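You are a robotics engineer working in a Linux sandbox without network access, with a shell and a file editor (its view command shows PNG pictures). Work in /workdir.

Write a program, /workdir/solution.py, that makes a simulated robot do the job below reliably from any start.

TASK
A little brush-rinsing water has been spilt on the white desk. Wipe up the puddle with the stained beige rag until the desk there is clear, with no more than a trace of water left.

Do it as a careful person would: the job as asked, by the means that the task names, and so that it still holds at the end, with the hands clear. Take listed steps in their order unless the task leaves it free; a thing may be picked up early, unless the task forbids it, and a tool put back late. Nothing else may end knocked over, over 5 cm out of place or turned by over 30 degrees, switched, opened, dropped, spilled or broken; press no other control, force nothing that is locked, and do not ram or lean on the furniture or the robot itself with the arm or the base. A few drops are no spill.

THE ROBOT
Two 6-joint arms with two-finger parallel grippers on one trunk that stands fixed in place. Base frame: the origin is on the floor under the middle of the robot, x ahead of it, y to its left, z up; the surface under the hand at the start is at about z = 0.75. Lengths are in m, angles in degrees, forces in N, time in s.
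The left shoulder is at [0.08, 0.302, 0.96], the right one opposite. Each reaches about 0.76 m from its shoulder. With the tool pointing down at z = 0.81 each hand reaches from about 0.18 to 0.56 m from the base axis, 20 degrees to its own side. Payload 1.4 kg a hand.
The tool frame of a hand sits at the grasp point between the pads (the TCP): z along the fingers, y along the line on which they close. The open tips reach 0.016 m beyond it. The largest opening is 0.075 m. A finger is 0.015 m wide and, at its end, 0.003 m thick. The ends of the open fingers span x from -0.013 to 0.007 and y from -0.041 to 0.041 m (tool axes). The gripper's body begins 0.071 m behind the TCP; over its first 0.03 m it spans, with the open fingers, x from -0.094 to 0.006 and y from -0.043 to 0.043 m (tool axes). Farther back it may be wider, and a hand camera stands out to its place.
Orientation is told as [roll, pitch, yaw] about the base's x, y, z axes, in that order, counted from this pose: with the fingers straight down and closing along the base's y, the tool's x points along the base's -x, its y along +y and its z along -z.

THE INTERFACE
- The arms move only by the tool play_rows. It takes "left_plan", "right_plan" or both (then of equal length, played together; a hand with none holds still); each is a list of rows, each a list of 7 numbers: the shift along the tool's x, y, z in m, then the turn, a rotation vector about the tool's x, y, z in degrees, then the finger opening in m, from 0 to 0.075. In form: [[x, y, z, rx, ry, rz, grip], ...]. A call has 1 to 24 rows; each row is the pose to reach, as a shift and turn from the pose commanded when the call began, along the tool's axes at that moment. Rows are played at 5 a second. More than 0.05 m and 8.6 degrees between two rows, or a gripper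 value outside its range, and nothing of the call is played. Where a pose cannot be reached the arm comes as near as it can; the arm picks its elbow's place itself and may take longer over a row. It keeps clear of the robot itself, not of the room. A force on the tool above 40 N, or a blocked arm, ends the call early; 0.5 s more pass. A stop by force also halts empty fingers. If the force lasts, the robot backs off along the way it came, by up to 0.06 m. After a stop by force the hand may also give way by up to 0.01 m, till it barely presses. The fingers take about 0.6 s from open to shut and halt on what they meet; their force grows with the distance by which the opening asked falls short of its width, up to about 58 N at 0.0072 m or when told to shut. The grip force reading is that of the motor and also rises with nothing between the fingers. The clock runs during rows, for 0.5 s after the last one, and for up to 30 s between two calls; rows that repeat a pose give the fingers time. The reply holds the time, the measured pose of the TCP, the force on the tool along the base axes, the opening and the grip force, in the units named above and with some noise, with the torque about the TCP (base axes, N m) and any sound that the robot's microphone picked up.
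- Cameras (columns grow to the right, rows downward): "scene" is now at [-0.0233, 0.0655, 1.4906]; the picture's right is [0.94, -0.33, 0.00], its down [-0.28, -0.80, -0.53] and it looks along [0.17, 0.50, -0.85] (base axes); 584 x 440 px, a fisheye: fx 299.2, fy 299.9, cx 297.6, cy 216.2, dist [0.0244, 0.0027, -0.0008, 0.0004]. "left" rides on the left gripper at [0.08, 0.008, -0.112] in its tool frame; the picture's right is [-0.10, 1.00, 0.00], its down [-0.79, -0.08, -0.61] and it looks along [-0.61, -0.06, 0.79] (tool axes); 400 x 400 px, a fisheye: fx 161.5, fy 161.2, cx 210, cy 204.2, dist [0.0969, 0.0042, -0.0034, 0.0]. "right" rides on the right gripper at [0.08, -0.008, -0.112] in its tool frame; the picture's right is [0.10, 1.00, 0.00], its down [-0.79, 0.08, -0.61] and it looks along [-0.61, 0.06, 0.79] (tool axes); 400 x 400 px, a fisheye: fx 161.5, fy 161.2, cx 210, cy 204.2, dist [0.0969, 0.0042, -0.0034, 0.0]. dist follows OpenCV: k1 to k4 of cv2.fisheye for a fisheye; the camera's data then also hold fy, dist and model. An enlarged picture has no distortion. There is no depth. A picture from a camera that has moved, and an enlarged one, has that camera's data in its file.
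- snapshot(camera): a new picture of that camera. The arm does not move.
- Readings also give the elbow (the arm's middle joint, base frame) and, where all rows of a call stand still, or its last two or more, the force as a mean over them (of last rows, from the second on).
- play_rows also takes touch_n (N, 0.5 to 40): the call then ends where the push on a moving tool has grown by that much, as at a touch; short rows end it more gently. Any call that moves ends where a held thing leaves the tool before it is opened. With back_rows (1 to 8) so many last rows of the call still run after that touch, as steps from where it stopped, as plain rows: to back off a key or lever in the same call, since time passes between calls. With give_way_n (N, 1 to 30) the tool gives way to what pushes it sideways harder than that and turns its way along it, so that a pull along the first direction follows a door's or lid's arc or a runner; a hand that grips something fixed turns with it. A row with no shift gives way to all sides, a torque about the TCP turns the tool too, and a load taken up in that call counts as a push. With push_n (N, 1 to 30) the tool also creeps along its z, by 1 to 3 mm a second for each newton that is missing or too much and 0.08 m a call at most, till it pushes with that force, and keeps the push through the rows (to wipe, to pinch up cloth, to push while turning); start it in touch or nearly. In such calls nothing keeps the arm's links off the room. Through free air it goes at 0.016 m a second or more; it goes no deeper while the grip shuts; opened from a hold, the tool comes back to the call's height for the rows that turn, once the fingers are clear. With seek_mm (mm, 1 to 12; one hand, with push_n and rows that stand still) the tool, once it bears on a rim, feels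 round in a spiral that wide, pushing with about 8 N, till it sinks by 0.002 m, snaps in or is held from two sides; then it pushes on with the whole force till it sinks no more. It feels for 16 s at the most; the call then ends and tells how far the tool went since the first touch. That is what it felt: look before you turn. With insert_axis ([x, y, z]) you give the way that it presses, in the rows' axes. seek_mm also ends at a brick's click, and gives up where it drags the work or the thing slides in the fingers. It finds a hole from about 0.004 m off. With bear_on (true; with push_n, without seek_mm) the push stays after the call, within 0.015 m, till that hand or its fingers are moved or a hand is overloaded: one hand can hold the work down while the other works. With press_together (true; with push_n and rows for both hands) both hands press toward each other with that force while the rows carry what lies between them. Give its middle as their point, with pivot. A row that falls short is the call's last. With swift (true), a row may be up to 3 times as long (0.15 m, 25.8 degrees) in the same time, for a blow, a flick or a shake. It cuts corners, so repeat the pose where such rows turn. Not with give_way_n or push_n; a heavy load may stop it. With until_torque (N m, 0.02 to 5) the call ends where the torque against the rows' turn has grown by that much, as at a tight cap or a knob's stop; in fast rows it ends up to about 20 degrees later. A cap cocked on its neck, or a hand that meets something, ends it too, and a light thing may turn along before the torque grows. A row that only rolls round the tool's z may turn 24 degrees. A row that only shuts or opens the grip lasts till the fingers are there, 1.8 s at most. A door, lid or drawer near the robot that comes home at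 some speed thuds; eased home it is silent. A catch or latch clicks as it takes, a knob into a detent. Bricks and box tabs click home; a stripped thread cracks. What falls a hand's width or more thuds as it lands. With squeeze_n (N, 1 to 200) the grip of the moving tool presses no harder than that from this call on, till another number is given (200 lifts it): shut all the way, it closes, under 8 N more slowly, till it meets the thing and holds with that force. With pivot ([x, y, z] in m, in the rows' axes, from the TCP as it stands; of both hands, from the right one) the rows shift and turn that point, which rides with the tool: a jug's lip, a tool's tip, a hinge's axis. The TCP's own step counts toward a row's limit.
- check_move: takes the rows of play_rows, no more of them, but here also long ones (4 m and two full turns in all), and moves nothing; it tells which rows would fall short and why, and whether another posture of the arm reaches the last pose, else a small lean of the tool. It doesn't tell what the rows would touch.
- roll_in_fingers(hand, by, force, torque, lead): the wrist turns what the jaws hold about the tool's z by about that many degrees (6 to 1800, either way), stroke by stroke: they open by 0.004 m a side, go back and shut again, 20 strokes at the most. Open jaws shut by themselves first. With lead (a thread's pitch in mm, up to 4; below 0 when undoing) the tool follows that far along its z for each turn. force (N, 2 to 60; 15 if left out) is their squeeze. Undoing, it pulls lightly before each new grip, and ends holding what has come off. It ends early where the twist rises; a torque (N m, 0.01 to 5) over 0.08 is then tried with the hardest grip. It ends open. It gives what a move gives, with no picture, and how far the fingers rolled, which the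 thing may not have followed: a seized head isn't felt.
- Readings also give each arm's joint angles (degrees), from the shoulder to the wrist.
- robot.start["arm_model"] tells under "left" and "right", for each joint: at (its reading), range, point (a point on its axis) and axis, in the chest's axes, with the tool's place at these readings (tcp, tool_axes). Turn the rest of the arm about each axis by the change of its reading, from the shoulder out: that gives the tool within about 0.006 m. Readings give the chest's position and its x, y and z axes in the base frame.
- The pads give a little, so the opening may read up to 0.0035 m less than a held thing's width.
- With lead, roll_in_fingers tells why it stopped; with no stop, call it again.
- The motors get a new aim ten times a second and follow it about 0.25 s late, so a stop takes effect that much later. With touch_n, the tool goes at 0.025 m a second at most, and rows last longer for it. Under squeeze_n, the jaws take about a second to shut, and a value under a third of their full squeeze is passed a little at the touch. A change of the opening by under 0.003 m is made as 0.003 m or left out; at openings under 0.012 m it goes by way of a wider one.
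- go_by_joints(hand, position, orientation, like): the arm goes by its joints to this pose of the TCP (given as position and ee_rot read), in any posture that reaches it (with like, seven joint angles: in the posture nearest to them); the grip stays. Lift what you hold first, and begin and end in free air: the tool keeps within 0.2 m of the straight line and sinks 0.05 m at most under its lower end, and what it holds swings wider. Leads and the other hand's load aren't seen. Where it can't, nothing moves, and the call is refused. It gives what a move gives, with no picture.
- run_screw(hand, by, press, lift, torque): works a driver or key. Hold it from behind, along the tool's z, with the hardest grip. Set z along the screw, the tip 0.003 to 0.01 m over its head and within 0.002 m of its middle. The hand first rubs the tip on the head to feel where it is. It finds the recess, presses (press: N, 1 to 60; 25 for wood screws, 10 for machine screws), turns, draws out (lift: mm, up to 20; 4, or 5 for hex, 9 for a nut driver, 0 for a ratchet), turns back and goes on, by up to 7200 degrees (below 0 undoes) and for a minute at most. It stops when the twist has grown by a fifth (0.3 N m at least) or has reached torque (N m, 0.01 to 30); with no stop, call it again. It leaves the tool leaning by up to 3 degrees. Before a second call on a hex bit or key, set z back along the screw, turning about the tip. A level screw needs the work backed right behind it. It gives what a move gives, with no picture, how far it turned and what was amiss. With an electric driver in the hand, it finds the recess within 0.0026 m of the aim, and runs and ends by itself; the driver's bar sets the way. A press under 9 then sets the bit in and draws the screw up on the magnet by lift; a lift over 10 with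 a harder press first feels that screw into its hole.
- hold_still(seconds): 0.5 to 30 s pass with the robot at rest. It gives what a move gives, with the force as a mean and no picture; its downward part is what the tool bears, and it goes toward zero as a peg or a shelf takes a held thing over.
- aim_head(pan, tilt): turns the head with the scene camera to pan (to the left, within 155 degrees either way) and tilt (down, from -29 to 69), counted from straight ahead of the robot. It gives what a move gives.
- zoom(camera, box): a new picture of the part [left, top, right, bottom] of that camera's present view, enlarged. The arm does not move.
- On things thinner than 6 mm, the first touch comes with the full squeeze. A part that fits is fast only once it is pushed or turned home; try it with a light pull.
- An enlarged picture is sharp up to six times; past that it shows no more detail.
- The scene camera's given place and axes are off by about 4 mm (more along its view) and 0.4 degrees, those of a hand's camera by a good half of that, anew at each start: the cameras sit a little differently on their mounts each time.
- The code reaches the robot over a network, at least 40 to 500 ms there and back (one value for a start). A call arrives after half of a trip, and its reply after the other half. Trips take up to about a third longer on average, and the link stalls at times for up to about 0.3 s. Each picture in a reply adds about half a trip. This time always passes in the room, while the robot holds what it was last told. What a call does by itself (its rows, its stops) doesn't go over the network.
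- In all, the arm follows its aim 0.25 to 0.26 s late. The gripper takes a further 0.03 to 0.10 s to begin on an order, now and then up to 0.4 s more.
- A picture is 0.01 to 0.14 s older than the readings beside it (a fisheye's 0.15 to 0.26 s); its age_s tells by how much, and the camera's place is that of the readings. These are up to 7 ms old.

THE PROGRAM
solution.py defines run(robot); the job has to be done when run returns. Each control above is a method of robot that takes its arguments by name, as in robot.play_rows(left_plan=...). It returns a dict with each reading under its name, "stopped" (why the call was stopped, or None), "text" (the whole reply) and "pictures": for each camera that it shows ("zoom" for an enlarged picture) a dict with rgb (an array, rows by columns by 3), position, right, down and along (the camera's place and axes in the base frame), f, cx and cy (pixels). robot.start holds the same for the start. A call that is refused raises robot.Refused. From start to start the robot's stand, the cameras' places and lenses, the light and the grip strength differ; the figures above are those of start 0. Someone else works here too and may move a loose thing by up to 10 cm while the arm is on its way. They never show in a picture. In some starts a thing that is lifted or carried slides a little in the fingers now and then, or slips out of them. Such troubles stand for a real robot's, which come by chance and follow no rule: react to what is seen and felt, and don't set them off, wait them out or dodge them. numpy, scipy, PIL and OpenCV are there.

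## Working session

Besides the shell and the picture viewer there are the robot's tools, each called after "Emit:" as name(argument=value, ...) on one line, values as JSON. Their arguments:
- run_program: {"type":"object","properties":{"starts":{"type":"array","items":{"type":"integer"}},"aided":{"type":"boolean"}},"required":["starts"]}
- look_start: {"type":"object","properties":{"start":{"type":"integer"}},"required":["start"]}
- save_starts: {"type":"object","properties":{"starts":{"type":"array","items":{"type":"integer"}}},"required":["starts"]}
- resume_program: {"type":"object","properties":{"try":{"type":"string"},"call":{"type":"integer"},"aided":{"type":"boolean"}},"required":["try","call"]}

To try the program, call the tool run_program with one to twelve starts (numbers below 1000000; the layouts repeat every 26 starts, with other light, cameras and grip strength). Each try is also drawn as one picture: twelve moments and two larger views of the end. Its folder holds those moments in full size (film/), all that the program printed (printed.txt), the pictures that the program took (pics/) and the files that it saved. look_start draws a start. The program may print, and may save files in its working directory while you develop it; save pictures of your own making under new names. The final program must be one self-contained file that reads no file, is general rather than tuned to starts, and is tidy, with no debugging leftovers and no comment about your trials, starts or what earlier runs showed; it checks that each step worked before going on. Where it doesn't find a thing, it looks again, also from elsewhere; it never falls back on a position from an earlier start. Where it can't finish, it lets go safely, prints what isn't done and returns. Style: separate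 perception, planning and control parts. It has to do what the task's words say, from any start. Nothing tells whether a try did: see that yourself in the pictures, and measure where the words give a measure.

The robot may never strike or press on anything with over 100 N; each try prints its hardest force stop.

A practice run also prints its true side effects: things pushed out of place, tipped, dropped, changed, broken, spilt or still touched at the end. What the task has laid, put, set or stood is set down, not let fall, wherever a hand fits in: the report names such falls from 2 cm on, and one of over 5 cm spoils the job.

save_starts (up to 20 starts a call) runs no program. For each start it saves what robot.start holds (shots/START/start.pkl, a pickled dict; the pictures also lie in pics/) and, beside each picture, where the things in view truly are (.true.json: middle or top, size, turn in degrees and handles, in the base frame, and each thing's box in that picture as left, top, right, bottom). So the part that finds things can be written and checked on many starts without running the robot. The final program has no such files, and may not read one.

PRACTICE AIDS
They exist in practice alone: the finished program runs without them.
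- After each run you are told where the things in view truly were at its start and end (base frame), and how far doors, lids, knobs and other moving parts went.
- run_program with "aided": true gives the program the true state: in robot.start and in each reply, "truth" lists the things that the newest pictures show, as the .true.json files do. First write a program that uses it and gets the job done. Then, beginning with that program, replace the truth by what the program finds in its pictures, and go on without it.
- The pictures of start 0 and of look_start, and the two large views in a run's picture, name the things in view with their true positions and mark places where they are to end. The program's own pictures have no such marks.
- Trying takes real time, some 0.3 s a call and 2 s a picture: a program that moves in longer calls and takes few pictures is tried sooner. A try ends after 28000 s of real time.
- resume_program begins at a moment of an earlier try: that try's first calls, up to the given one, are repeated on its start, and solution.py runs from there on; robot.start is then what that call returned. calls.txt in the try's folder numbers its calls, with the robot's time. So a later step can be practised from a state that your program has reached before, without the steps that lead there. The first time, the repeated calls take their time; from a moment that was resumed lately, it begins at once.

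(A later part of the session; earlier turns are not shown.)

View /workdir/view/a.png

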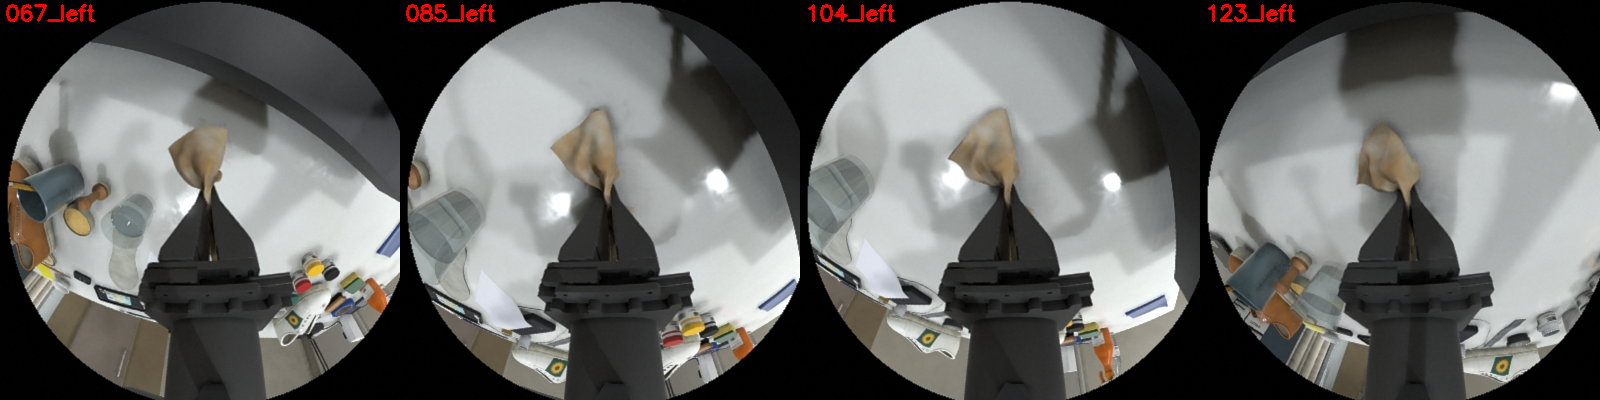

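```bash
cd /workdir && ls && wc -l main.py && cat main.py
```

```text
base_exp.py
brief.py
devwrap.py
enh.py
exp2.py
exp3.py
faults.py
feat.py
fin.py
geo.py
main.py
mkfault.py
mont.py
pics
runs
shots
show.py
solution.py
start0
stats.py
summ.py
t2.py
t3.py
t4.py
t5.py
t6.py
tail3.py
test_start.py
view
742 main.py
"""Wipe a puddle off the desk with the rag that lies near it.

The head camera finds the rag, the puddle and whatever stands around them. One hand
pinches up a fold of the rag, wipes to and fro over the wet place until the desk there
looks clear, and lays the rag back where it was.

All places are in the base frame, lengths in m, angles in degrees, forces in N.
"""
from contextlib import suppress
from dataclasses import dataclass

import cv2
import numpy as np
from scipy import ndimage
from scipy.spatial.transform import Rotation

# The robot and its workplace.
DESK_Z = 0.75
REACH_LOW, REACH_HIGH = (0.10, -0.60), (0.70, 0.60)  # corners of the mapped desk
MOUNT_X = 0.16      # front edge of the plate that carries the arms
VISIBLE_X = 0.195   # nearer than this, that plate hides the desk from the head
SIDES = {"left": 1, "right": -1}
TOOL_DOWN = np.diag([-1.0, 1.0, -1.0])
UP = np.array([0.0, 0.0, 1.0])

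# Heights of the TCP.
PARK_Z = DESK_Z + 0.23
CARRY_Z = DESK_Z + 0.14   # the hanging rag is clear of the desk
LOOK_Z = DESK_Z + 0.06    # the fingertips are clear of the rag's folds
NEAR_Z = DESK_Z + 0.028   # the fingertips are about to touch
PRESSED_Z = DESK_Z        # deepest aim of the soft arm while it presses

# The hand at work.
LEAN = 8.0                # lifts the hand's camera away from the arms' plate
OPEN = 0.07
FOLD_WIDTH = 0.0006       # shut fingers that hold cloth read more than this
SQUEEZE = 30.0
PINCH_PUSH = 12.0
WIPE_PUSH = 1.0           # a harder push makes the soft wrist trail far behind

GLARE = 0.08              # this much lighter than the desk, colours are washed out


class CannotFinish(Exception):
    """The job cannot be carried on."""


class Interrupted(Exception):
    """A step went wrong in a way that a fresh look and another try may mend."""


class Slipped(Interrupted):
    """The cloth has left the fingers."""


# --------------------------------------------------------------------------------------
# Perception
# --------------------------------------------------------------------------------------

def project(picture, points):
    """Pixel columns and rows of points in a fisheye or an enlarged picture."""
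    rays = points - np.asarray(picture["position"])
    x, y, z = (rays @ np.asarray(picture[axis]) for axis in ("right", "down", "along"))
    if picture.get("model") == "fisheye":
        off_axis = np.hypot(x, y) + 1e-9
        angle = np.arctan2(off_axis, z)
        bend = sum(k * angle ** (2 * i + 2) for i, k in enumerate(picture["dist"]))
        scale = angle * (1 + bend) / off_axis
    else:
        scale = 1 / np.maximum(z, 1e-6)
    return (picture["cx"] + picture["f"] * scale * x,
            picture["cy"] + picture.get("fy", picture["f"]) * scale * y)


def at_height(xy, z):
    xy = np.asarray(xy, float)
    return np.concatenate([xy, np.full(xy.shape[:-1] + (1,), z)], axis=-1)


class Grid:
    """Square cells on the desk top."""

    def __init__(self, low, high, cell):
        self.low, self.cell = np.asarray(low, float), cell
        ticks = [np.arange(a, b, cell) for a, b in zip(low, high)]
        self.xy = np.stack(np.meshgrid(*ticks, indexing="ij"), axis=-1)

    @classmethod
    def around(cls, middle, half, cell):
        return cls(np.asarray(middle) - half, np.asarray(middle) + half, cell)

    def lookup(self, values, xy):
        """The values of the cells in which these places lie."""
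        index = np.moveaxis((np.asarray(xy) - self.low) / self.cell, -1, 0)
        return ndimage.map_coordinates(values, index, order=0, mode="nearest")

    def distance_to(self, mask):
        if not mask.any():
            return np.full(mask.shape, np.inf)
        return ndimage.distance_transform_edt(~mask) * self.cell

    def patches(self, mask, least_area):
        """Yield the connected parts of a mask that are at least this large."""
        labels, _ = ndimage.label(mask)
        areas = np.bincount(labels.ravel()) * self.cell ** 2
        for label in np.flatnonzero(areas[1:] >= least_area) + 1:
            yield labels == label


@dataclass
class Patch:
    """Something flat on the desk, as the places of the cells that it covers."""
    points: np.ndarray
    area: float

    @property
    def middle(self):
        return self.points.mean(axis=0)


class TopView:
    """A picture laid out on the desk top, with its colours counted from the desk's white.

    The colours are logarithms of ratios, so exposure and colour cast drop out of all of
    them, and shadows out of all but `light`.
    """

    def __init__(self, picture, grid, in_the_way=()):
        """`in_the_way` lists balls (centre, radius) that cover the robot's own hand."""
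        self.grid = grid
        self.eye = np.asarray(picture["position"])
        points = at_height(grid.xy, DESK_Z)
        cols, rows = (a.astype(np.float32) for a in project(picture, points))
        height, width = picture["rgb"].shape[:2]
        self.seen = ((cols > 2) & (cols < width - 3) & (rows > 2) & (rows < height - 3)
                     & (grid.xy[..., 0] >= VISIBLE_X) & ~self._behind(points, in_the_way))

        rgb = cv2.GaussianBlur(picture["rgb"].astype(np.float32), (0, 0), 0.8)
        rgb = cv2.remap(rgb, cols, rows, cv2.INTER_LINEAR, borderMode=cv2.BORDER_REPLICATE)
        colour = np.log(cv2.GaussianBlur(rgb, (0, 0), 1.0) + 2)
        red, green, blue = np.moveaxis(colour - self._desk_white(colour), -1, 0)
        self.light = (red + green + blue) / 3
        self.warmth = red - blue
        self.redness = red - green
        self.coolness = (green + blue) / 2 - red
        self.plain = (self.seen & (self.light > -0.9)
                      & (np.abs(self.warmth) < 0.1) & (np.abs(self.redness) < 0.06))

    def _behind(self, points, balls):
        sight = points - self.eye
        sight /= np.linalg.norm(sight, axis=-1, keepdims=True)
        hidden = np.zeros(points.shape[:-1], bool)
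        for centre, radius in balls:
            hidden |= np.linalg.norm(np.cross(sight, centre - self.eye), axis=-1) < radius
        return hidden

    def _desk_white(self, colour):
        """The desk is the bright majority of the view, glare left aside."""
        cells = colour[self.seen] if self.seen.any() else colour.reshape(-1, 3)
        light = cells.mean(axis=1)
        low, high = np.percentile(light, [55, 85])
        return np.median(cells[(light >= low) & (light <= high)], axis=0)

    def background(self, values, step, reach):
        """The median of the plain desk within `reach` of each cell, to the nearest `step`."""
        nearest_plain = ndimage.distance_transform_edt(~self.plain, return_indices=True)[1]
        levels = np.clip(values[tuple(nearest_plain)] / step, -127, 127) + 128.5
        window = 2 * int(reach / self.grid.cell) + 1
        return (cv2.medianBlur(levels.astype(np.uint8), window) - 128.0) * step

    def surroundings(self, mask):
        distance = self.grid.distance_to(mask)
        return (distance > 0.005) & (distance < 0.015) & self.seen

    def patch(self, mask):
        return Patch(self.grid.xy[mask], mask.sum() * self.grid.cell ** 2)


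def find_rag(view):
    """The largest patch of even, dull beige that lies on the white desk, or None."""
    brownish = (view.seen & (view.light > -1.4) & (view.warmth > 0.15)
                & (view.redness > 0.2 * view.warmth) & (view.redness < 0.6 * view.warmth))
    found = []
    for mask in view.grid.patches(ndimage.binary_opening(brownish, iterations=2), 20e-4):
        rag, around = view.patch(ndimage.binary_fill_holes(mask)), view.surroundings(mask)
        usual, warmest = np.percentile(view.warmth[mask], [50, 90])
        hue = np.median(view.redness[mask] / view.warmth[mask])
        if (rag.area < 350e-4 and 0.22 < usual < 0.46 and warmest < 0.56 and 0.34 < hue < 0.44
                and around.any() and view.plain[around].mean() > 0.45):
            found.append(rag)
    return max(found, key=lambda rag: rag.area, default=None)


def water_tint(view, reach):
    """How much more blue-green than the desk within `reach` each cell is.

    Water also darkens the desk, so cells that are brighter than it, as in glare, have none.
    """
    tint = view.coolness - view.background(view.coolness, 0.0005, reach)
    tint = ndimage.gaussian_filter(np.where(view.plain, tint, 0), 0.0012 / view.grid.cell)
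    darker = view.light < view.background(view.light, 0.005, reach) + 0.005
    return np.where(view.plain & darker & (view.light < GLARE), tint, 0)


def find_puddle(view):
    """The largest patch of faintly tinted, slightly darkened desk, or None.

    Water in a vessel is darker and tinted more; paper is not darker than the desk.
    """
    tint = water_tint(view, reach=0.07)
    found = []
    for mask in view.grid.patches(ndimage.binary_opening(tint > 0.02), least_area=4e-4):
        mask = ndimage.binary_fill_holes(mask)
        around = view.surroundings(mask)
        if not around.any() or view.plain[around].mean() < 0.55:
            continue
        darkening = np.median(view.light[around & view.plain]) - np.median(view.light[mask])
        if (0.026 < np.median(tint[mask]) < 0.065 and 0.06 < darkening < 0.32
                and np.median(view.redness[mask]) < 0.4 * np.median(view.warmth[mask])):
            found.append(view.patch(mask))
    return max(found, key=lambda puddle: puddle.area, default=None)


def find_drops(view, where):
    """All water that stands within the mask `where`, as one patch, or None.

    Shadows may be faintly tinted too, so a faint tint counts only in small spots.
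    """
    spots, pools = water_tint(view, reach=0.012), water_tint(view, reach=0.07)
    grain = 1.48 * np.median(np.abs(spots[spots != 0]))
    wet = where & ((spots > max(0.01, 5 * grain)) | (pools > 0.025))
    drops = list(view.grid.patches(wet, least_area=8e-6))
    return view.patch(np.any(drops, axis=0)) if drops else None


class DeskMap:
    """Where things stand on the desk, as they were last seen by the head."""

    def __init__(self):
        self.grid = Grid(REACH_LOW, REACH_HIGH, 0.002)
        self.taken = self.grid.xy[..., 0] < MOUNT_X
        self._measure()

    def update(self, view, rag=None):
        """Take over all that a view on this map's grid shows, leaving out the rag."""
        things = view.seen & ~view.plain & (view.light < GLARE)
        if rag is not None:
            covered = np.zeros_like(things)
            index = np.round((rag.points - self.grid.low) / self.grid.cell).astype(int)
            covered[tuple(np.clip(index, 0, np.array(things.shape) - 1).T)] = True
            things &= self.grid.distance_to(covered) > 0.012
        things = ndimage.binary_opening(things, iterations=2)
        self.taken[view.seen] = (things | self._clear_vessels(view))[view.seen]
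        self._measure()

    def _clear_vessels(self, view):
        """A glass shows only by the water high up in it: draw that back to its foot."""
        water = view.seen & (view.coolness > 0.065) & (view.light > -0.9) & (view.light < GLARE)
        water = ndimage.binary_opening(water, iterations=3)
        outward = self.grid.xy - view.eye[:2]
        above = view.eye[2] - DESK_Z
        return np.any([self.grid.lookup(water, view.eye[:2] + outward * above / (above - h))
                       for h in (0.0, 0.02, 0.04, 0.06)], axis=0)

    def _measure(self):
        self._room = self.grid.distance_to(self.taken) - self.grid.distance_to(~self.taken)

    def room(self, xy):
        """Distance from these places to the nearest thing; below zero within one."""
        return self.grid.lookup(self._room, xy)


# --------------------------------------------------------------------------------------
# Planning
# --------------------------------------------------------------------------------------

def hand_axes(yaw, lean=LEAN):
    """The tool's axes with the fingers down, leaning a little, at this yaw."""
    return Rotation.from_euler("yz", [lean, yaw], degrees=True).as_matrix() @ TOOL_DOWN


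def line(start, end, step):
    """Evenly spaced points from just after `start` up to `end`."""
    count = max(1, int(np.ceil(np.linalg.norm(np.subtract(end, start)) / step)))
    return np.linspace(start, end, count + 1)[1:]


def hand_room(desk, places, yaw, opening):
    """Room left around the low parts of the hand with its TCP at each of these places."""
    half_width = max(0.05, opening / 2 + 0.035)
    ahead, aside = np.meshgrid(np.linspace(-0.01, 0.105, 12),
                               np.linspace(-half_width, half_width, 12))
    cos, sin = np.cos(np.radians(yaw)), np.sin(np.radians(yaw))
    outline = np.stack([cos * ahead - sin * aside, sin * ahead + cos * aside], -1)
    return desk.room(np.asarray(places)[:, None, None] + outline).min(axis=(1, 2))


def rank_yaws(desk, places, opening, preferred):
    """The hand's yaws, those first that leave it most room; then nearest the preferred."""
    def merit(yaw):
        room = np.minimum(hand_room(desk, places, yaw, opening), 0.03)
        return room.min() + room.mean() - 5e-5 * abs(yaw - preferred)
    return sorted(range(-90, 91, 15), key=merit, reverse=True)


def plan_strokes(wet):
    """Strokes along the robot's front that cover the wet places, there and back."""
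    lane_gap, overrun = 0.016, 0.028
    near, far = wet[:, 0].min(), wet[:, 0].max()
    lanes = np.linspace(far, near, 2 * max(1, int(np.ceil((far - near) / lane_gap))) + 1)
    strokes = []
    for x in [*lanes[::2], *lanes[-2::-2]]:
        band = wet[np.abs(wet[:, 0] - x) < 0.02, 1]
        if band.size:
            strokes.append(line((x, band.min() - overrun), (x, band.max() + overrun), 0.003))
    return strokes


def plan_wipe(desk, strokes, yaw):
    """Join the strokes to a zigzag, each cut down to its longest part with room enough."""
    corners = []
    for stroke in strokes:
        parts, count = ndimage.label(hand_room(desk, stroke, yaw, 0.0) > 0.01)
        if count:
            free = stroke[parts == np.argmax(np.bincount(parts)[1:]) + 1]
            corners += [free[0], free[-1]] if len(corners) % 4 else [free[-1], free[0]]
    return np.array(corners)


def plan_resting_place(desk, puddle, home, side):
    """A free place at or near the rag's own where neither rag nor hand hides the puddle."""
    places = desk.grid.xy[::5, ::5].reshape(-1, 2)
    places = places[(SIDES[side] * (places[:, 1] - puddle[1]) > 0.155)
                    & (places[:, 0] > MOUNT_X + 0.1)]
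    if not len(places):
        raise CannotFinish("the hand has no place from which the puddle can be checked")
    cost = np.linalg.norm(places - home, axis=1) - 2 * np.minimum(desk.room(places), 0.07)
    return places[np.argmin(cost)]


# --------------------------------------------------------------------------------------
< truncated lines 373-417 >
...dth = view["rgb"].shape[:2]
        box = np.clip([cols.min(), rows.min(), cols.max(), rows.max()],
                      0, [width, height, width, height])
        reply = self.link.call("zoom", camera="scene", box=[int(edge) for edge in box])
        return reply["pictures"]["zoom"]


class Arm:
    """One arm, moved by poses in the base frame.

    Rows count from the commanded pose, which is tracked in `aim` and `aim_axes`. In free
    air it is set anew from the readings; in touch with the desk the soft arm is bent, so
    there it is carried on from call to call.
    """

    def __init__(self, link, side):
        self.link, self.side = link, side
        self.grip = OPEN
        self.take_bearings()

    def reading(self, name):
        return self.link.readings[f"{self.side}_{name}"]

    @property
    def position(self):
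        return np.array(self.reading("position"))

    @property
    def axes(self):
        turn = Rotation.from_euler("xyz", self.reading("ee_rot"), degrees=True)
        return turn.as_matrix() @ TOOL_DOWN

    @property
    def holds_cloth(self):
        return self.grip == 0 and FOLD_WIDTH < self.reading("width") < 0.03

    def outline(self):
        """Balls (centre, radius) that cover the forearm, the hand and a hanging rag."""
        tcp, axes = self.position, self.axes
        wrist = tcp + axes @ [-0.045, 0, -0.22]
        balls = [(tcp + axes @ [0.08, 0, -0.112], 0.04)]
        balls += [(p, 0.07) for p in np.linspace(tcp - 0.08 * UP, tcp, 3)]
        balls += [(p, 0.09) for p in np.linspace(tcp + axes @ [-0.045, 0, -0.08], wrist, 4)]
        return balls + [(p, 0.07) for p in np.linspace(wrist, self.reading("elbow"), 8)]

    def take_bearings(self):
        self.aim, self.aim_axes = self.position, self.axes

    def _rows(self, poses):
        back = self.aim_axes.T
        rows = [[*(back @ (position - self.aim)),
                 *Rotation.from_matrix(back @ axes).as_rotvec(degrees=True), grip]
                for position, axes, grip in poses]
        return {f"{self.side}_plan": np.array(rows).tolist()}

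    def _play(self, poses, **options):
        """Play poses (position, axes, grip); raise Interrupted unless all went well."""
        for first in range(0, len(poses), 24):
            batch = poses[first:first + 24]
            held = self.holds_cloth
            reply = self.link.call("play_rows", **self._rows(batch), **options)
            self.aim, self.aim_axes, self.grip = batch[-1]
            stop = reply["stopped"] or ""
            if "left the tool" in stop or (held and self.grip == 0 and not self.holds_cloth):
                trouble = Slipped("the rag slipped out of the fingers")
            elif stop or "out of reach" in reply["text"]:
                trouble = Interrupted(stop or f"the {self.side} hand fell short of its aim")
            else:
                continue
            self.take_bearings()
            raise trouble

    def _stay(self, grip, rows, **options):
        self._play([(self.aim, self.aim_axes, grip)] * rows, **options)

    def can_work_at(self, places, axes):
        """Whether the hand gets over these places and can press on the desk at them."""
        route = [at_height(places[0], CARRY_Z), *at_height(places[:23], PRESSED_Z)]
        reply = self.link.call("check_move", **self._rows([(p, axes, self.grip) for p in route]))
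        return "fall short" not in reply["text"]

    def move(self, position, axes=None, grip=None, step=0.028):
        """Go straight to a pose in free air."""
        axes = self.aim_axes if axes is None else axes
        grip = self.grip if grip is None else grip
        turn = Rotation.from_matrix(self.aim_axes.T @ axes).as_rotvec()
        count = 1 + int(max(np.linalg.norm(position - self.aim) / step,
                            np.degrees(np.linalg.norm(turn)) / 7))
        self._play([(self.aim + share * (position - self.aim),
                     self.aim_axes @ Rotation.from_rotvec(share * turn).as_matrix(), grip)
                    for share in np.arange(1, count + 1) / count])
        self.take_bearings()

    def rise_to(self, z):
        """Go straight up, unless the hand is about that high already."""
        missing = z - self.position[2]
        if missing > 0.015:
            self.move(self.aim + missing * UP, step=0.02)

    def lower_onto(self, xy, axes, push):
        """Come down until the fingertips bear on the desk with this force."""
        self.move(at_height(xy, NEAR_Z), axes, step=0.015)
        self._stay(self.grip, 8, push_n=push)

    def pinch(self, push):
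        """Shut the fingers slowly while they bear on the desk, so that they gather a fold."""
        for grip in np.arange(self.grip - 0.008, 0.018, -0.008):
            with suppress(Slipped):  # loose folds shift about until they are caught
                self._stay(grip, 2, push_n=push)
        self._stay(0.0, 3, squeeze_n=SQUEEZE)

    def open(self, opening):
        self._stay(opening, 3)

    def slide(self, corners, push):
        """Follow a path along the desk, bearing on it with this force."""
        route = [self.aim[:2]]
        for corner in corners:
            route += list(line(route[-1], corner, 0.015))
        self._play([(at_height(xy, self.aim[2]), self.aim_axes, self.grip)
                    for xy in route[1:]], push_n=push)

    def park(self, x=0.27, y=0.40):
        """Go up and out to the arm's own side, out of the head's view of the desk."""
        self.rise_to(CARRY_Z if abs(self.position[1]) > 0.15 else PARK_Z)
        place = np.array([x, SIDES[self.side] * y, PARK_Z])
        if np.linalg.norm(place - self.position) > 0.02:
            self.move(place, hand_axes(0, lean=0), step=0.035)


# --------------------------------------------------------------------------------------
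# The job
# --------------------------------------------------------------------------------------

class Job:
    """The steps of the job, each with its check."""

    CLEAR_WIPES = 2   # a damp film is too faint to see, so a clear desk is wiped once more
    MOST_WIPES = 8
    MOST_TRIES = 14

    def __init__(self, robot):
        self.link = Link(robot)
        self.head = Head(self.link)
        self.arms = {side: Arm(self.link, side) for side in SIDES}
        self.desk = DeskMap()
        self.arm = None        # the arm that does the work
        self.puddle = None
        self.drops = None      # the water that the latest look showed
        self.home = None       # where the rag lay when it was first taken
        self.wipes = 0
        self.clear_wipes = 0

    @property
    def desk_is_clear(self):
        return self.clear_wipes >= self.CLEAR_WIPES

    @property
    def resting_place(self):
        return plan_resting_place(self.desk, self.puddle.middle, self.home, self.arm.side)

    def do(self):
        for _ in range(self.MOST_TRIES):
            try:
                if self.puddle is None:
                    self.get_ready()
                while not self.desk_is_clear:
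                    self.take_rag()
                    self.wipe()
                self.return_rag()
                self.check_result()
                return
            except Interrupted as trouble:
                print(f"Trying again: {trouble}.")
                self.recover()
        raise CannotFinish("too many steps went wrong")

    # Looking

    def survey(self):
        """Yield views of the desk: by the head, turned several ways, then by the hands."""
        for turn, (pan, tilt) in enumerate([(15, 66), (45, 58), (-30, 60)]):
            for arm in self.arms.values():
                arm.park(*[(0.27, 0.40), (0.22, 0.50), (0.36, 0.34)][turn])
            if turn or self.head.latest is None:
                self.head.aim(pan, tilt)
            yield TopView(self.head.picture(), self.desk.grid)
        for arm in self.arms.values():
            arm.park(0.30, 0.16)
            picture = self.link.picture(arm.side)
            arm.park()
            yield TopView(picture, self.desk.grid)

    def view_past_arms(self, picture, grid):
        return TopView(picture, grid, [b for arm in self.arms.values() for b in arm.outline()])

    def close_view(self, xy, half):
        return self.view_past_arms(self.head.close_up(xy, half), Grid.around(xy, half, 0.001))

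    def search(self, finder, name):
        """Look for a thing until a close look confirms it."""
        for view in self.survey():
            glimpse = finder(view)
            found = glimpse and finder(self.close_view(glimpse.middle, 0.13))
            if found:
                return found
        raise CannotFinish(f"{name} was not found")

    def map_desk(self, rag=None):
        self.desk.update(self.view_past_arms(self.head.picture(), self.desk.grid), rag)

    def look_for_water(self):
        """Note what water is left where the puddle was, and around it."""
        middle = self.puddle.middle
        radius = np.linalg.norm(self.puddle.points - middle, axis=1).max()
        view = self.close_view(middle, radius + 0.08)
        if view.grid.lookup(view.plain, self.puddle.points).mean() < 0.9:
            raise Interrupted("the puddle's place was not in plain view")
        near = np.linalg.norm(view.grid.xy - middle, axis=-1) < radius + 0.06
        self.drops = find_drops(view, near & view.plain & (self.desk.room(view.grid.xy) > 0.01))
        if self.drops:
            self.clear_wipes = 0

    # Acting

    def get_ready(self):
        puddle = self.search(find_puddle, "the puddle")
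        rag = self.search(find_rag, "the rag")
        self.arm = self.arms["left" if rag.middle[1] + puddle.middle[1] > 0 else "right"]
        self.puddle = puddle
        print(f"Puddle of {puddle.area * 1e4:.0f} cm2 at {puddle.middle.round(3)}.")

    def take_rag(self):
        """Pinch up a fold in the middle of the rag and lift it, unless it is in hand."""
        arm = self.arm
        if arm.holds_cloth:
            return
        rag = self.search(find_rag, "the rag")
        self.map_desk(rag)
        place = rag.middle
        axes = self.hand_axes_at(place)
        arm.move(at_height(place, CARRY_Z), axes, OPEN)
        self.find_rag_under_hand(place, within=0.05)
        arm.move(at_height(place, LOOK_Z), axes, step=0.02)
        place = self.find_rag_under_hand(place, within=0.035)
        if self.home is None:
            self.home = rag.middle
        arm.lower_onto(place, axes, PINCH_PUSH)
        arm.pinch(PINCH_PUSH)
        if not arm.holds_cloth:
            raise Interrupted("the fingers caught no fold of the rag")
        arm.rise_to(CARRY_Z + 0.02)
        print(f"Rag taken at {place.round(3)}.")

    def hand_axes_at(self, place):
        """The roomiest way of turning the open hand in which it reaches this place."""
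        for yaw in rank_yaws(self.desk, [place], OPEN, preferred=30 * SIDES[self.arm.side]):
            if self.arm.can_work_at([place], hand_axes(yaw)):
                return hand_axes(yaw)
        raise CannotFinish(f"the hand does not reach the desk at {place.round(3)}")

    def find_rag_under_hand(self, place, within):
        """The rag's middle as the hand's camera sees it; it has to be near this place."""
        rag = find_rag(TopView(self.link.picture(self.arm.side), Grid.around(place, 0.17, 0.002)))
        if rag is None or np.linalg.norm(rag.middle - place) > within:
            raise Interrupted("the rag is no longer under the hand")
        return rag.middle

    def wipe(self):
        """Wipe over the puddle's place once, carry the rag aside and look at the desk."""
        arm = self.arm
        if self.wipes >= self.MOST_WIPES:
            raise CannotFinish("wiping does not get the desk clear")
        self.map_desk()
        wet = np.vstack([patch.points for patch in (self.puddle, self.drops) if patch])
        strokes = plan_strokes(wet)
        for yaw in rank_yaws(self.desk, np.vstack(strokes)[::3], 0.0, 45 * SIDES[arm.side]):
            corners, axes = plan_wipe(self.desk, strokes, yaw), hand_axes(yaw)
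            if len(corners) and arm.can_work_at(corners, axes):
                break
        else:
            raise CannotFinish("the hand has no room to wipe at the puddle")
        start = corners.mean(axis=0)
        arm.move(at_height(start, CARRY_Z), axes)
        arm.lower_onto(start, axes, WIPE_PUSH)
        arm.slide(corners, WIPE_PUSH)
        self.wipes += 1
        arm.rise_to(CARRY_Z + 0.005)
        arm.move(at_height(self.resting_place, CARRY_Z), axes)
        self.look_for_water()
        if self.drops:
            print(f"Wipe {self.wipes}: {self.drops.area * 1e4:.1f} cm2 are still wet.")
        else:
            self.clear_wipes += 1
            print(f"Wipe {self.wipes}: no water to be seen.")

    def rag_is_back(self):
        rag = self.search(find_rag, "the rag")
        return np.linalg.norm(rag.middle - self.resting_place) < 0.05

    def return_rag(self):
        """Lay the rag back in its place, unless it lies there already."""
        arm = self.arm
        if not arm.holds_cloth and self.rag_is_back():
            return
        self.take_rag()
        self.map_desk()
        place = self.resting_place
        axes = self.hand_axes_at(place)
        arm.move(at_height(place, CARRY_Z), axes)
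        arm.lower_onto(place, axes, WIPE_PUSH)
        arm.open(0.04)
        arm.rise_to(CARRY_Z)
        self.find_rag_under_hand(place, within=0.06)

    def check_result(self):
        """With both hands parked, see that the rag is back and the desk is clear."""
        if not self.rag_is_back():
            raise Interrupted("the rag does not lie in its place")
        self.look_for_water()
        if self.drops:
            raise Interrupted("there is still water on the desk")

    def recover(self):
        """Get the working hand off the desk, open unless it still holds the rag."""
        if self.arm is None:
            return
        try:
            self.arm.rise_to(CARRY_Z)
            if not self.arm.holds_cloth:
                self.arm.open(OPEN)
        except Interrupted as trouble:
            print(f"While backing off: {trouble}.")

    def let_go(self):
        """Put down whatever is held and take the hand away."""
        if self.arm is None:
            return
        self.recover()
        try:
            if self.arm.holds_cloth:
                self.return_rag()
            self.arm.park()
        except (Interrupted, CannotFinish, self.link.robot.Refused) as trouble:
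            print(f"While letting go: {trouble}.")


def run(robot):
    job = Job(robot)
    try:
        job.do()
    except (CannotFinish, robot.Refused) as reason:
        job.let_go()
        undone = "the rag is not back in its place" if job.desk_is_clear else "the desk is not dry"
        print(f"Not done, {undone}: {reason}.")
    else:
        print("Done: the desk is clear and the rag lies back in its place.")
```

```bash
cd /workdir && sed -n 325,385p main.py; echo ------; cat devwrap.py; echo ------; cat mkfault.py; echo ------; cat faults.py; echo -----; cat tail3.py; echo -----; cat test_start.py; echo ----; cat fin.py; ls runs
```

```text
            free = stroke[parts == np.argmax(np.bincount(parts)[1:]) + 1]
            corners += [free[0], free[-1]] if len(corners) % 4 else [free[-1], free[0]]
    return np.array(corners)


def plan_resting_place(desk, puddle, home, side):
    """A free place at or near the rag's own where neither rag nor hand hides the puddle."""
    places = desk.grid.xy[::5, ::5].reshape(-1, 2)
    places = places[(SIDES[side] * (places[:, 1] - puddle[1]) > 0.155)
                    & (places[:, 0] > MOUNT_X + 0.1)]
    if not len(places):
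        raise CannotFinish("the hand has no place from which the puddle can be checked")
    cost = np.linalg.norm(places - home, axis=1) - 2 * np.minimum(desk.room(places), 0.07)
    return places[np.argmin(cost)]


# --------------------------------------------------------------------------------------
# Control
# --------------------------------------------------------------------------------------

class Link:
    """Passes calls on to the robot and keeps its latest readings."""

    def __init__(self, robot):
        self.robot = robot
        self.readings = dict(robot.start)

    def call(self, control, **arguments):
        reply = getattr(self.robot, control)(**arguments)
        self.readings.update(reply)
        return reply

    def picture(self, camera):
        return self.call("snapshot", camera=camera)["pictures"][camera]


class Head:
    """The scene camera."""

    def __init__(self, link):
        self.link = link
        self.latest = None

    def aim(self, pan, tilt):
        self.link.call("aim_head", pan=float(pan), tilt=float(np.clip(tilt, -29, 68)))
        self.latest = None

    def picture(self):
        self.latest = self.link.picture("scene")
        return self.latest

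    def close_up(self, xy, half):
        """An enlarged picture of a square of the desk; the head turns to it if need be."""
        view = self.latest or self.picture()
        sight = at_height(xy, DESK_Z) - view["position"]
        if sight @ view["along"] < np.cos(np.radians(25)) * np.linalg.norm(sight):
            self.aim(np.degrees(np.arctan2(xy[1], xy[0])),
                     np.degrees(np.arctan2(-sight[2], np.hypot(*sight[:2]))))
            view = self.picture()
        edges = xy + half * np.array([[1, 0], [-1, 0], [0, 1], [0, -1]])
        cols, rows = project(view, at_height(edges, DESK_Z))
------


_run = run
class _Log:
    def __init__(s, r): s.r = r; s.start = r.start; s.Refused = r.Refused; s.n = 0; s.f = open('log.txt', 'w')
    def __getattr__(s, name):
        def f(**k):
            o = getattr(s.r, name)(**k); s.n += 1
            side = 'right' if 'right_plan' in k else 'left'
            txt = f"  #{s.n} {name} { {a: (len(b) if 'plan' in a else b) for a, b in k.items()} }"
            if 'time_s' in o: txt += f" t={o['time_s']} {o[side+'_position']} {o[side+'_ee_rot']} F{o[side+'_force']} w={o[side+'_width']} g={o[side+'_gripper_force']}"
            for l in o['text'].split('\n'):
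                if not l.startswith(('left_', 'right_', 'chest', 'head', 'left joints', 'right joints', 'time_s', 'taken', 'every row')) and 'times;' not in l: txt += '\n      | ' + l[:200]
            s.f.write(txt + '\n'); s.f.flush()
            return o
        return f
def run(robot):
    import builtins
    log = _Log(robot)
    def both(*a):
        builtins.print(*a); log.f.write(' '.join(map(str, a)) + '\n'); log.f.flush()
    globals()['print'] = both
    _run(log)
------
import pickle,sys
modes=eval(sys.argv[1])
M={tuple(round(v,3) for v in pickle.load(open(f'shots/{s}/start.pkl','rb'))['left_position']):m for s,m in modes.items()}
open('solution.py','w').write(open('main.py').read()+open('devwrap.py').read()+open('faults.py').read()+f'\nMODES={M!r}\n')
------

class _Fault:
    """dev only: injects one trouble"""
    def __init__(s, r, mode):
        s.r = r; s.start = r.start; s.Refused = r.Refused; s.mode = mode; s.done = False; s.pushes = 0; s.held = False; s.lifted = 0; s.last = dict(r.start)
    def __getattr__(s, name):
        def f(**k):
            o = s.inject(name, k)
            if o is None: o = getattr(s.r, name)(**k)
            s.last.update(o)
            return o
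        return f
    def arm(s):
        L = Link(s.r); L.readings = s.last; return Arm(L, 'left')
    def drop(s, rows, k):
        kk = dict(k); kk['left_plan'] = rows
        s.last.update(s.r.play_rows(**kk)); a = s.arm(); a.open(0.03); a.rise_to(0.88)
        o = s.r.play_rows(left_plan=[[0]*7]*3); o['stopped'] = 'stopped in row 4 (left hand): the held thing left the tool'
        s.done = True; print('FAULT slip'); return o
    def inject(s, name, k):
        if s.done: return None
        kind = s.mode[0]
        if kind == 'move' and name == 'snapshot' and k['camera'] == 'left':
            s.lifted += 1
            if s.lifted == s.mode[2]:
                a = s.arm(); p, ax = a.position, a.axes; a.open(0.0)
                a.lower_onto(p[:2], ax, 3); a.slide([p[:2] + np.array(s.mode[1])], 3); a.rise_to(0.86); a.move(p, ax, OPEN)
                s.done = True; print('FAULT moved', s.mode)
        if name != 'play_rows' or 'left_plan' not in k: return None
        rows = k['left_plan']
        held = 0.0006 < s.last['left_width'] < 0.01
        if kind == 'carry' and held and 'push_n' not in k and np.hypot(*rows[-1][:2]) > 0.1:
            s.lifted += 1
            if s.lifted == s.mode[1]: return s.drop(rows[:max(1, int(len(rows) * s.mode[2]))], k)
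        if kind == 'wipe' and held and 'push_n' in k and len(rows) == 24:
            s.pushes += 1
            if s.pushes == s.mode[1]: return s.drop(rows[:s.mode[2]], k)

def run(robot):
    import builtins, os, re
    log = _Log(robot)
    def both(*a):
        builtins.print(*a); log.f.write(' '.join(map(str, a)) + '\n'); log.f.flush()
    globals()['print'] = both
    key = tuple(round(v, 3) for v in robot.start['left_position'])
    _run(_Fault(log, MODES[key]))
-----
def run(robot):
    r=_Log(robot)
    L=Link(r); L.call('hold_still',seconds=0.5); a=Arm(L,'left'); a.grip=0.0
    L.picture('left')
    c=np.array([0.258,0.117])
    corners=[c+[x,y*s] for x,s in zip([0.03,0.0,-0.03,-0.015,0.015],[1,-1,1,-1,1]) for y in (-0.058,0.058)]
    def ax(yaw,lean): return Rotation.from_euler("zy",[yaw,lean],degrees=True).as_matrix()@TOOL_DOWN
    for name,axes in [('lean about y',ax(45,8)),('no lean',ax(55,0)),('yaw 0',ax(0,8))]:
        r.f.write(name+'\n')
        try:
            a.move(at_height(c,CARRY_Z),axes); a.lower_onto(c,axes,1)
            for k in corners: a.slide([k],1)
        except Interrupted as e: pass
        L.picture('left')
        a.rise_to(CARRY_Z)
    r.f.flush()
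-----
import main as M,pickle,json,numpy as np,time,sys
from mont import mont
ims=[]
for s in range(32):
    d=pickle.load(open(f'shots/{s}/start.pkl','rb'));T={}
    for c in ['scene','left','right']:
        for t in json.load(open(f'shots/{s}/pics/000_{c}.true.json'))['things']: T[t['name']]=t
    r=np.array(T['stained rag']['centre'])[:2]; pud=r+[-0.100,-0.159]
    out=f'{s} '
    for c in ['scene','left','right']:
        t0=time.process_time()
        D=M.DeskMap(); v=M.TopView(d['pictures'][c],D.grid); rag=M.find_rag(v); p=M.find_puddle(v)
        out+=f"| {c} rag {None if rag is None else ((rag.middle-r).round(3),round(rag.area*1e4))} pud {None if p is None else ((p.middle-pud).round(3),round(p.area*1e4))} "
        if c=='scene':
            D.update(v,rag); out+=f'{time.process_time()-t0:.2f}s'
            im=np.dstack([np.clip(200+v.light*200,0,255)]*3).astype(np.uint8); im[D.taken,0]=255;im[D.taken,2]=0; ims.append(im[::-1,::-1][:,50:450].copy())
    print(out.replace('array',''))
mont(ims[:25],5,'view/a.png')
----
import sys,glob,re,numpy as np,cv2
from geo import *
from mont import mont
from enh import enh
ims=[]
for d in sorted(sum([glob.glob(f'runs/{r}*') for r in sys.argv[1:]],[])):
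    txt=open(d+'/printed.txt').read()
    m=re.search(r'Puddle of \d+ cm2 at \[\s*(\S+?),?\s+(\S+?)\s*\]',txt); c=np.array([float(m[1]),float(m[2])])
    fs=[]
    for f in sorted(glob.glob(d+'/pics/*zoom.png')):
        p=load(f[:-4]); H,W=p['rgb'].shape[:2]
        if np.linalg.norm(onz(p,[W/2,H/2],0.75)[:2]-c)<0.03: fs.append(f[:-4])
    a=enh(fs[0],c,0.08,0.001); n=a.shape[0]//3
    ims.append(np.vstack([a[:n],enh(fs[-2],c,0.08,0.001)[n:2*n],enh(fs[-1],c,0.08,0.001)]))
mont(ims,12,'view/a.png')
003_start1
004_start1
005_start1
006_start1
007_start1
008_start1
009_start0
010_start1
010_start2
010_start3
010_start4
010_start5
010_start6
010_start7
010_start8
011_start7
012_start7
013_start10
013_start11
013_start12
013_start13
013_start14
013_start15
013_start16
013_start17
013_start18
013_start9
014_start13
015_start19
015_start20
015_start21
015_start22
015_start23
015_start24
016_start22
```

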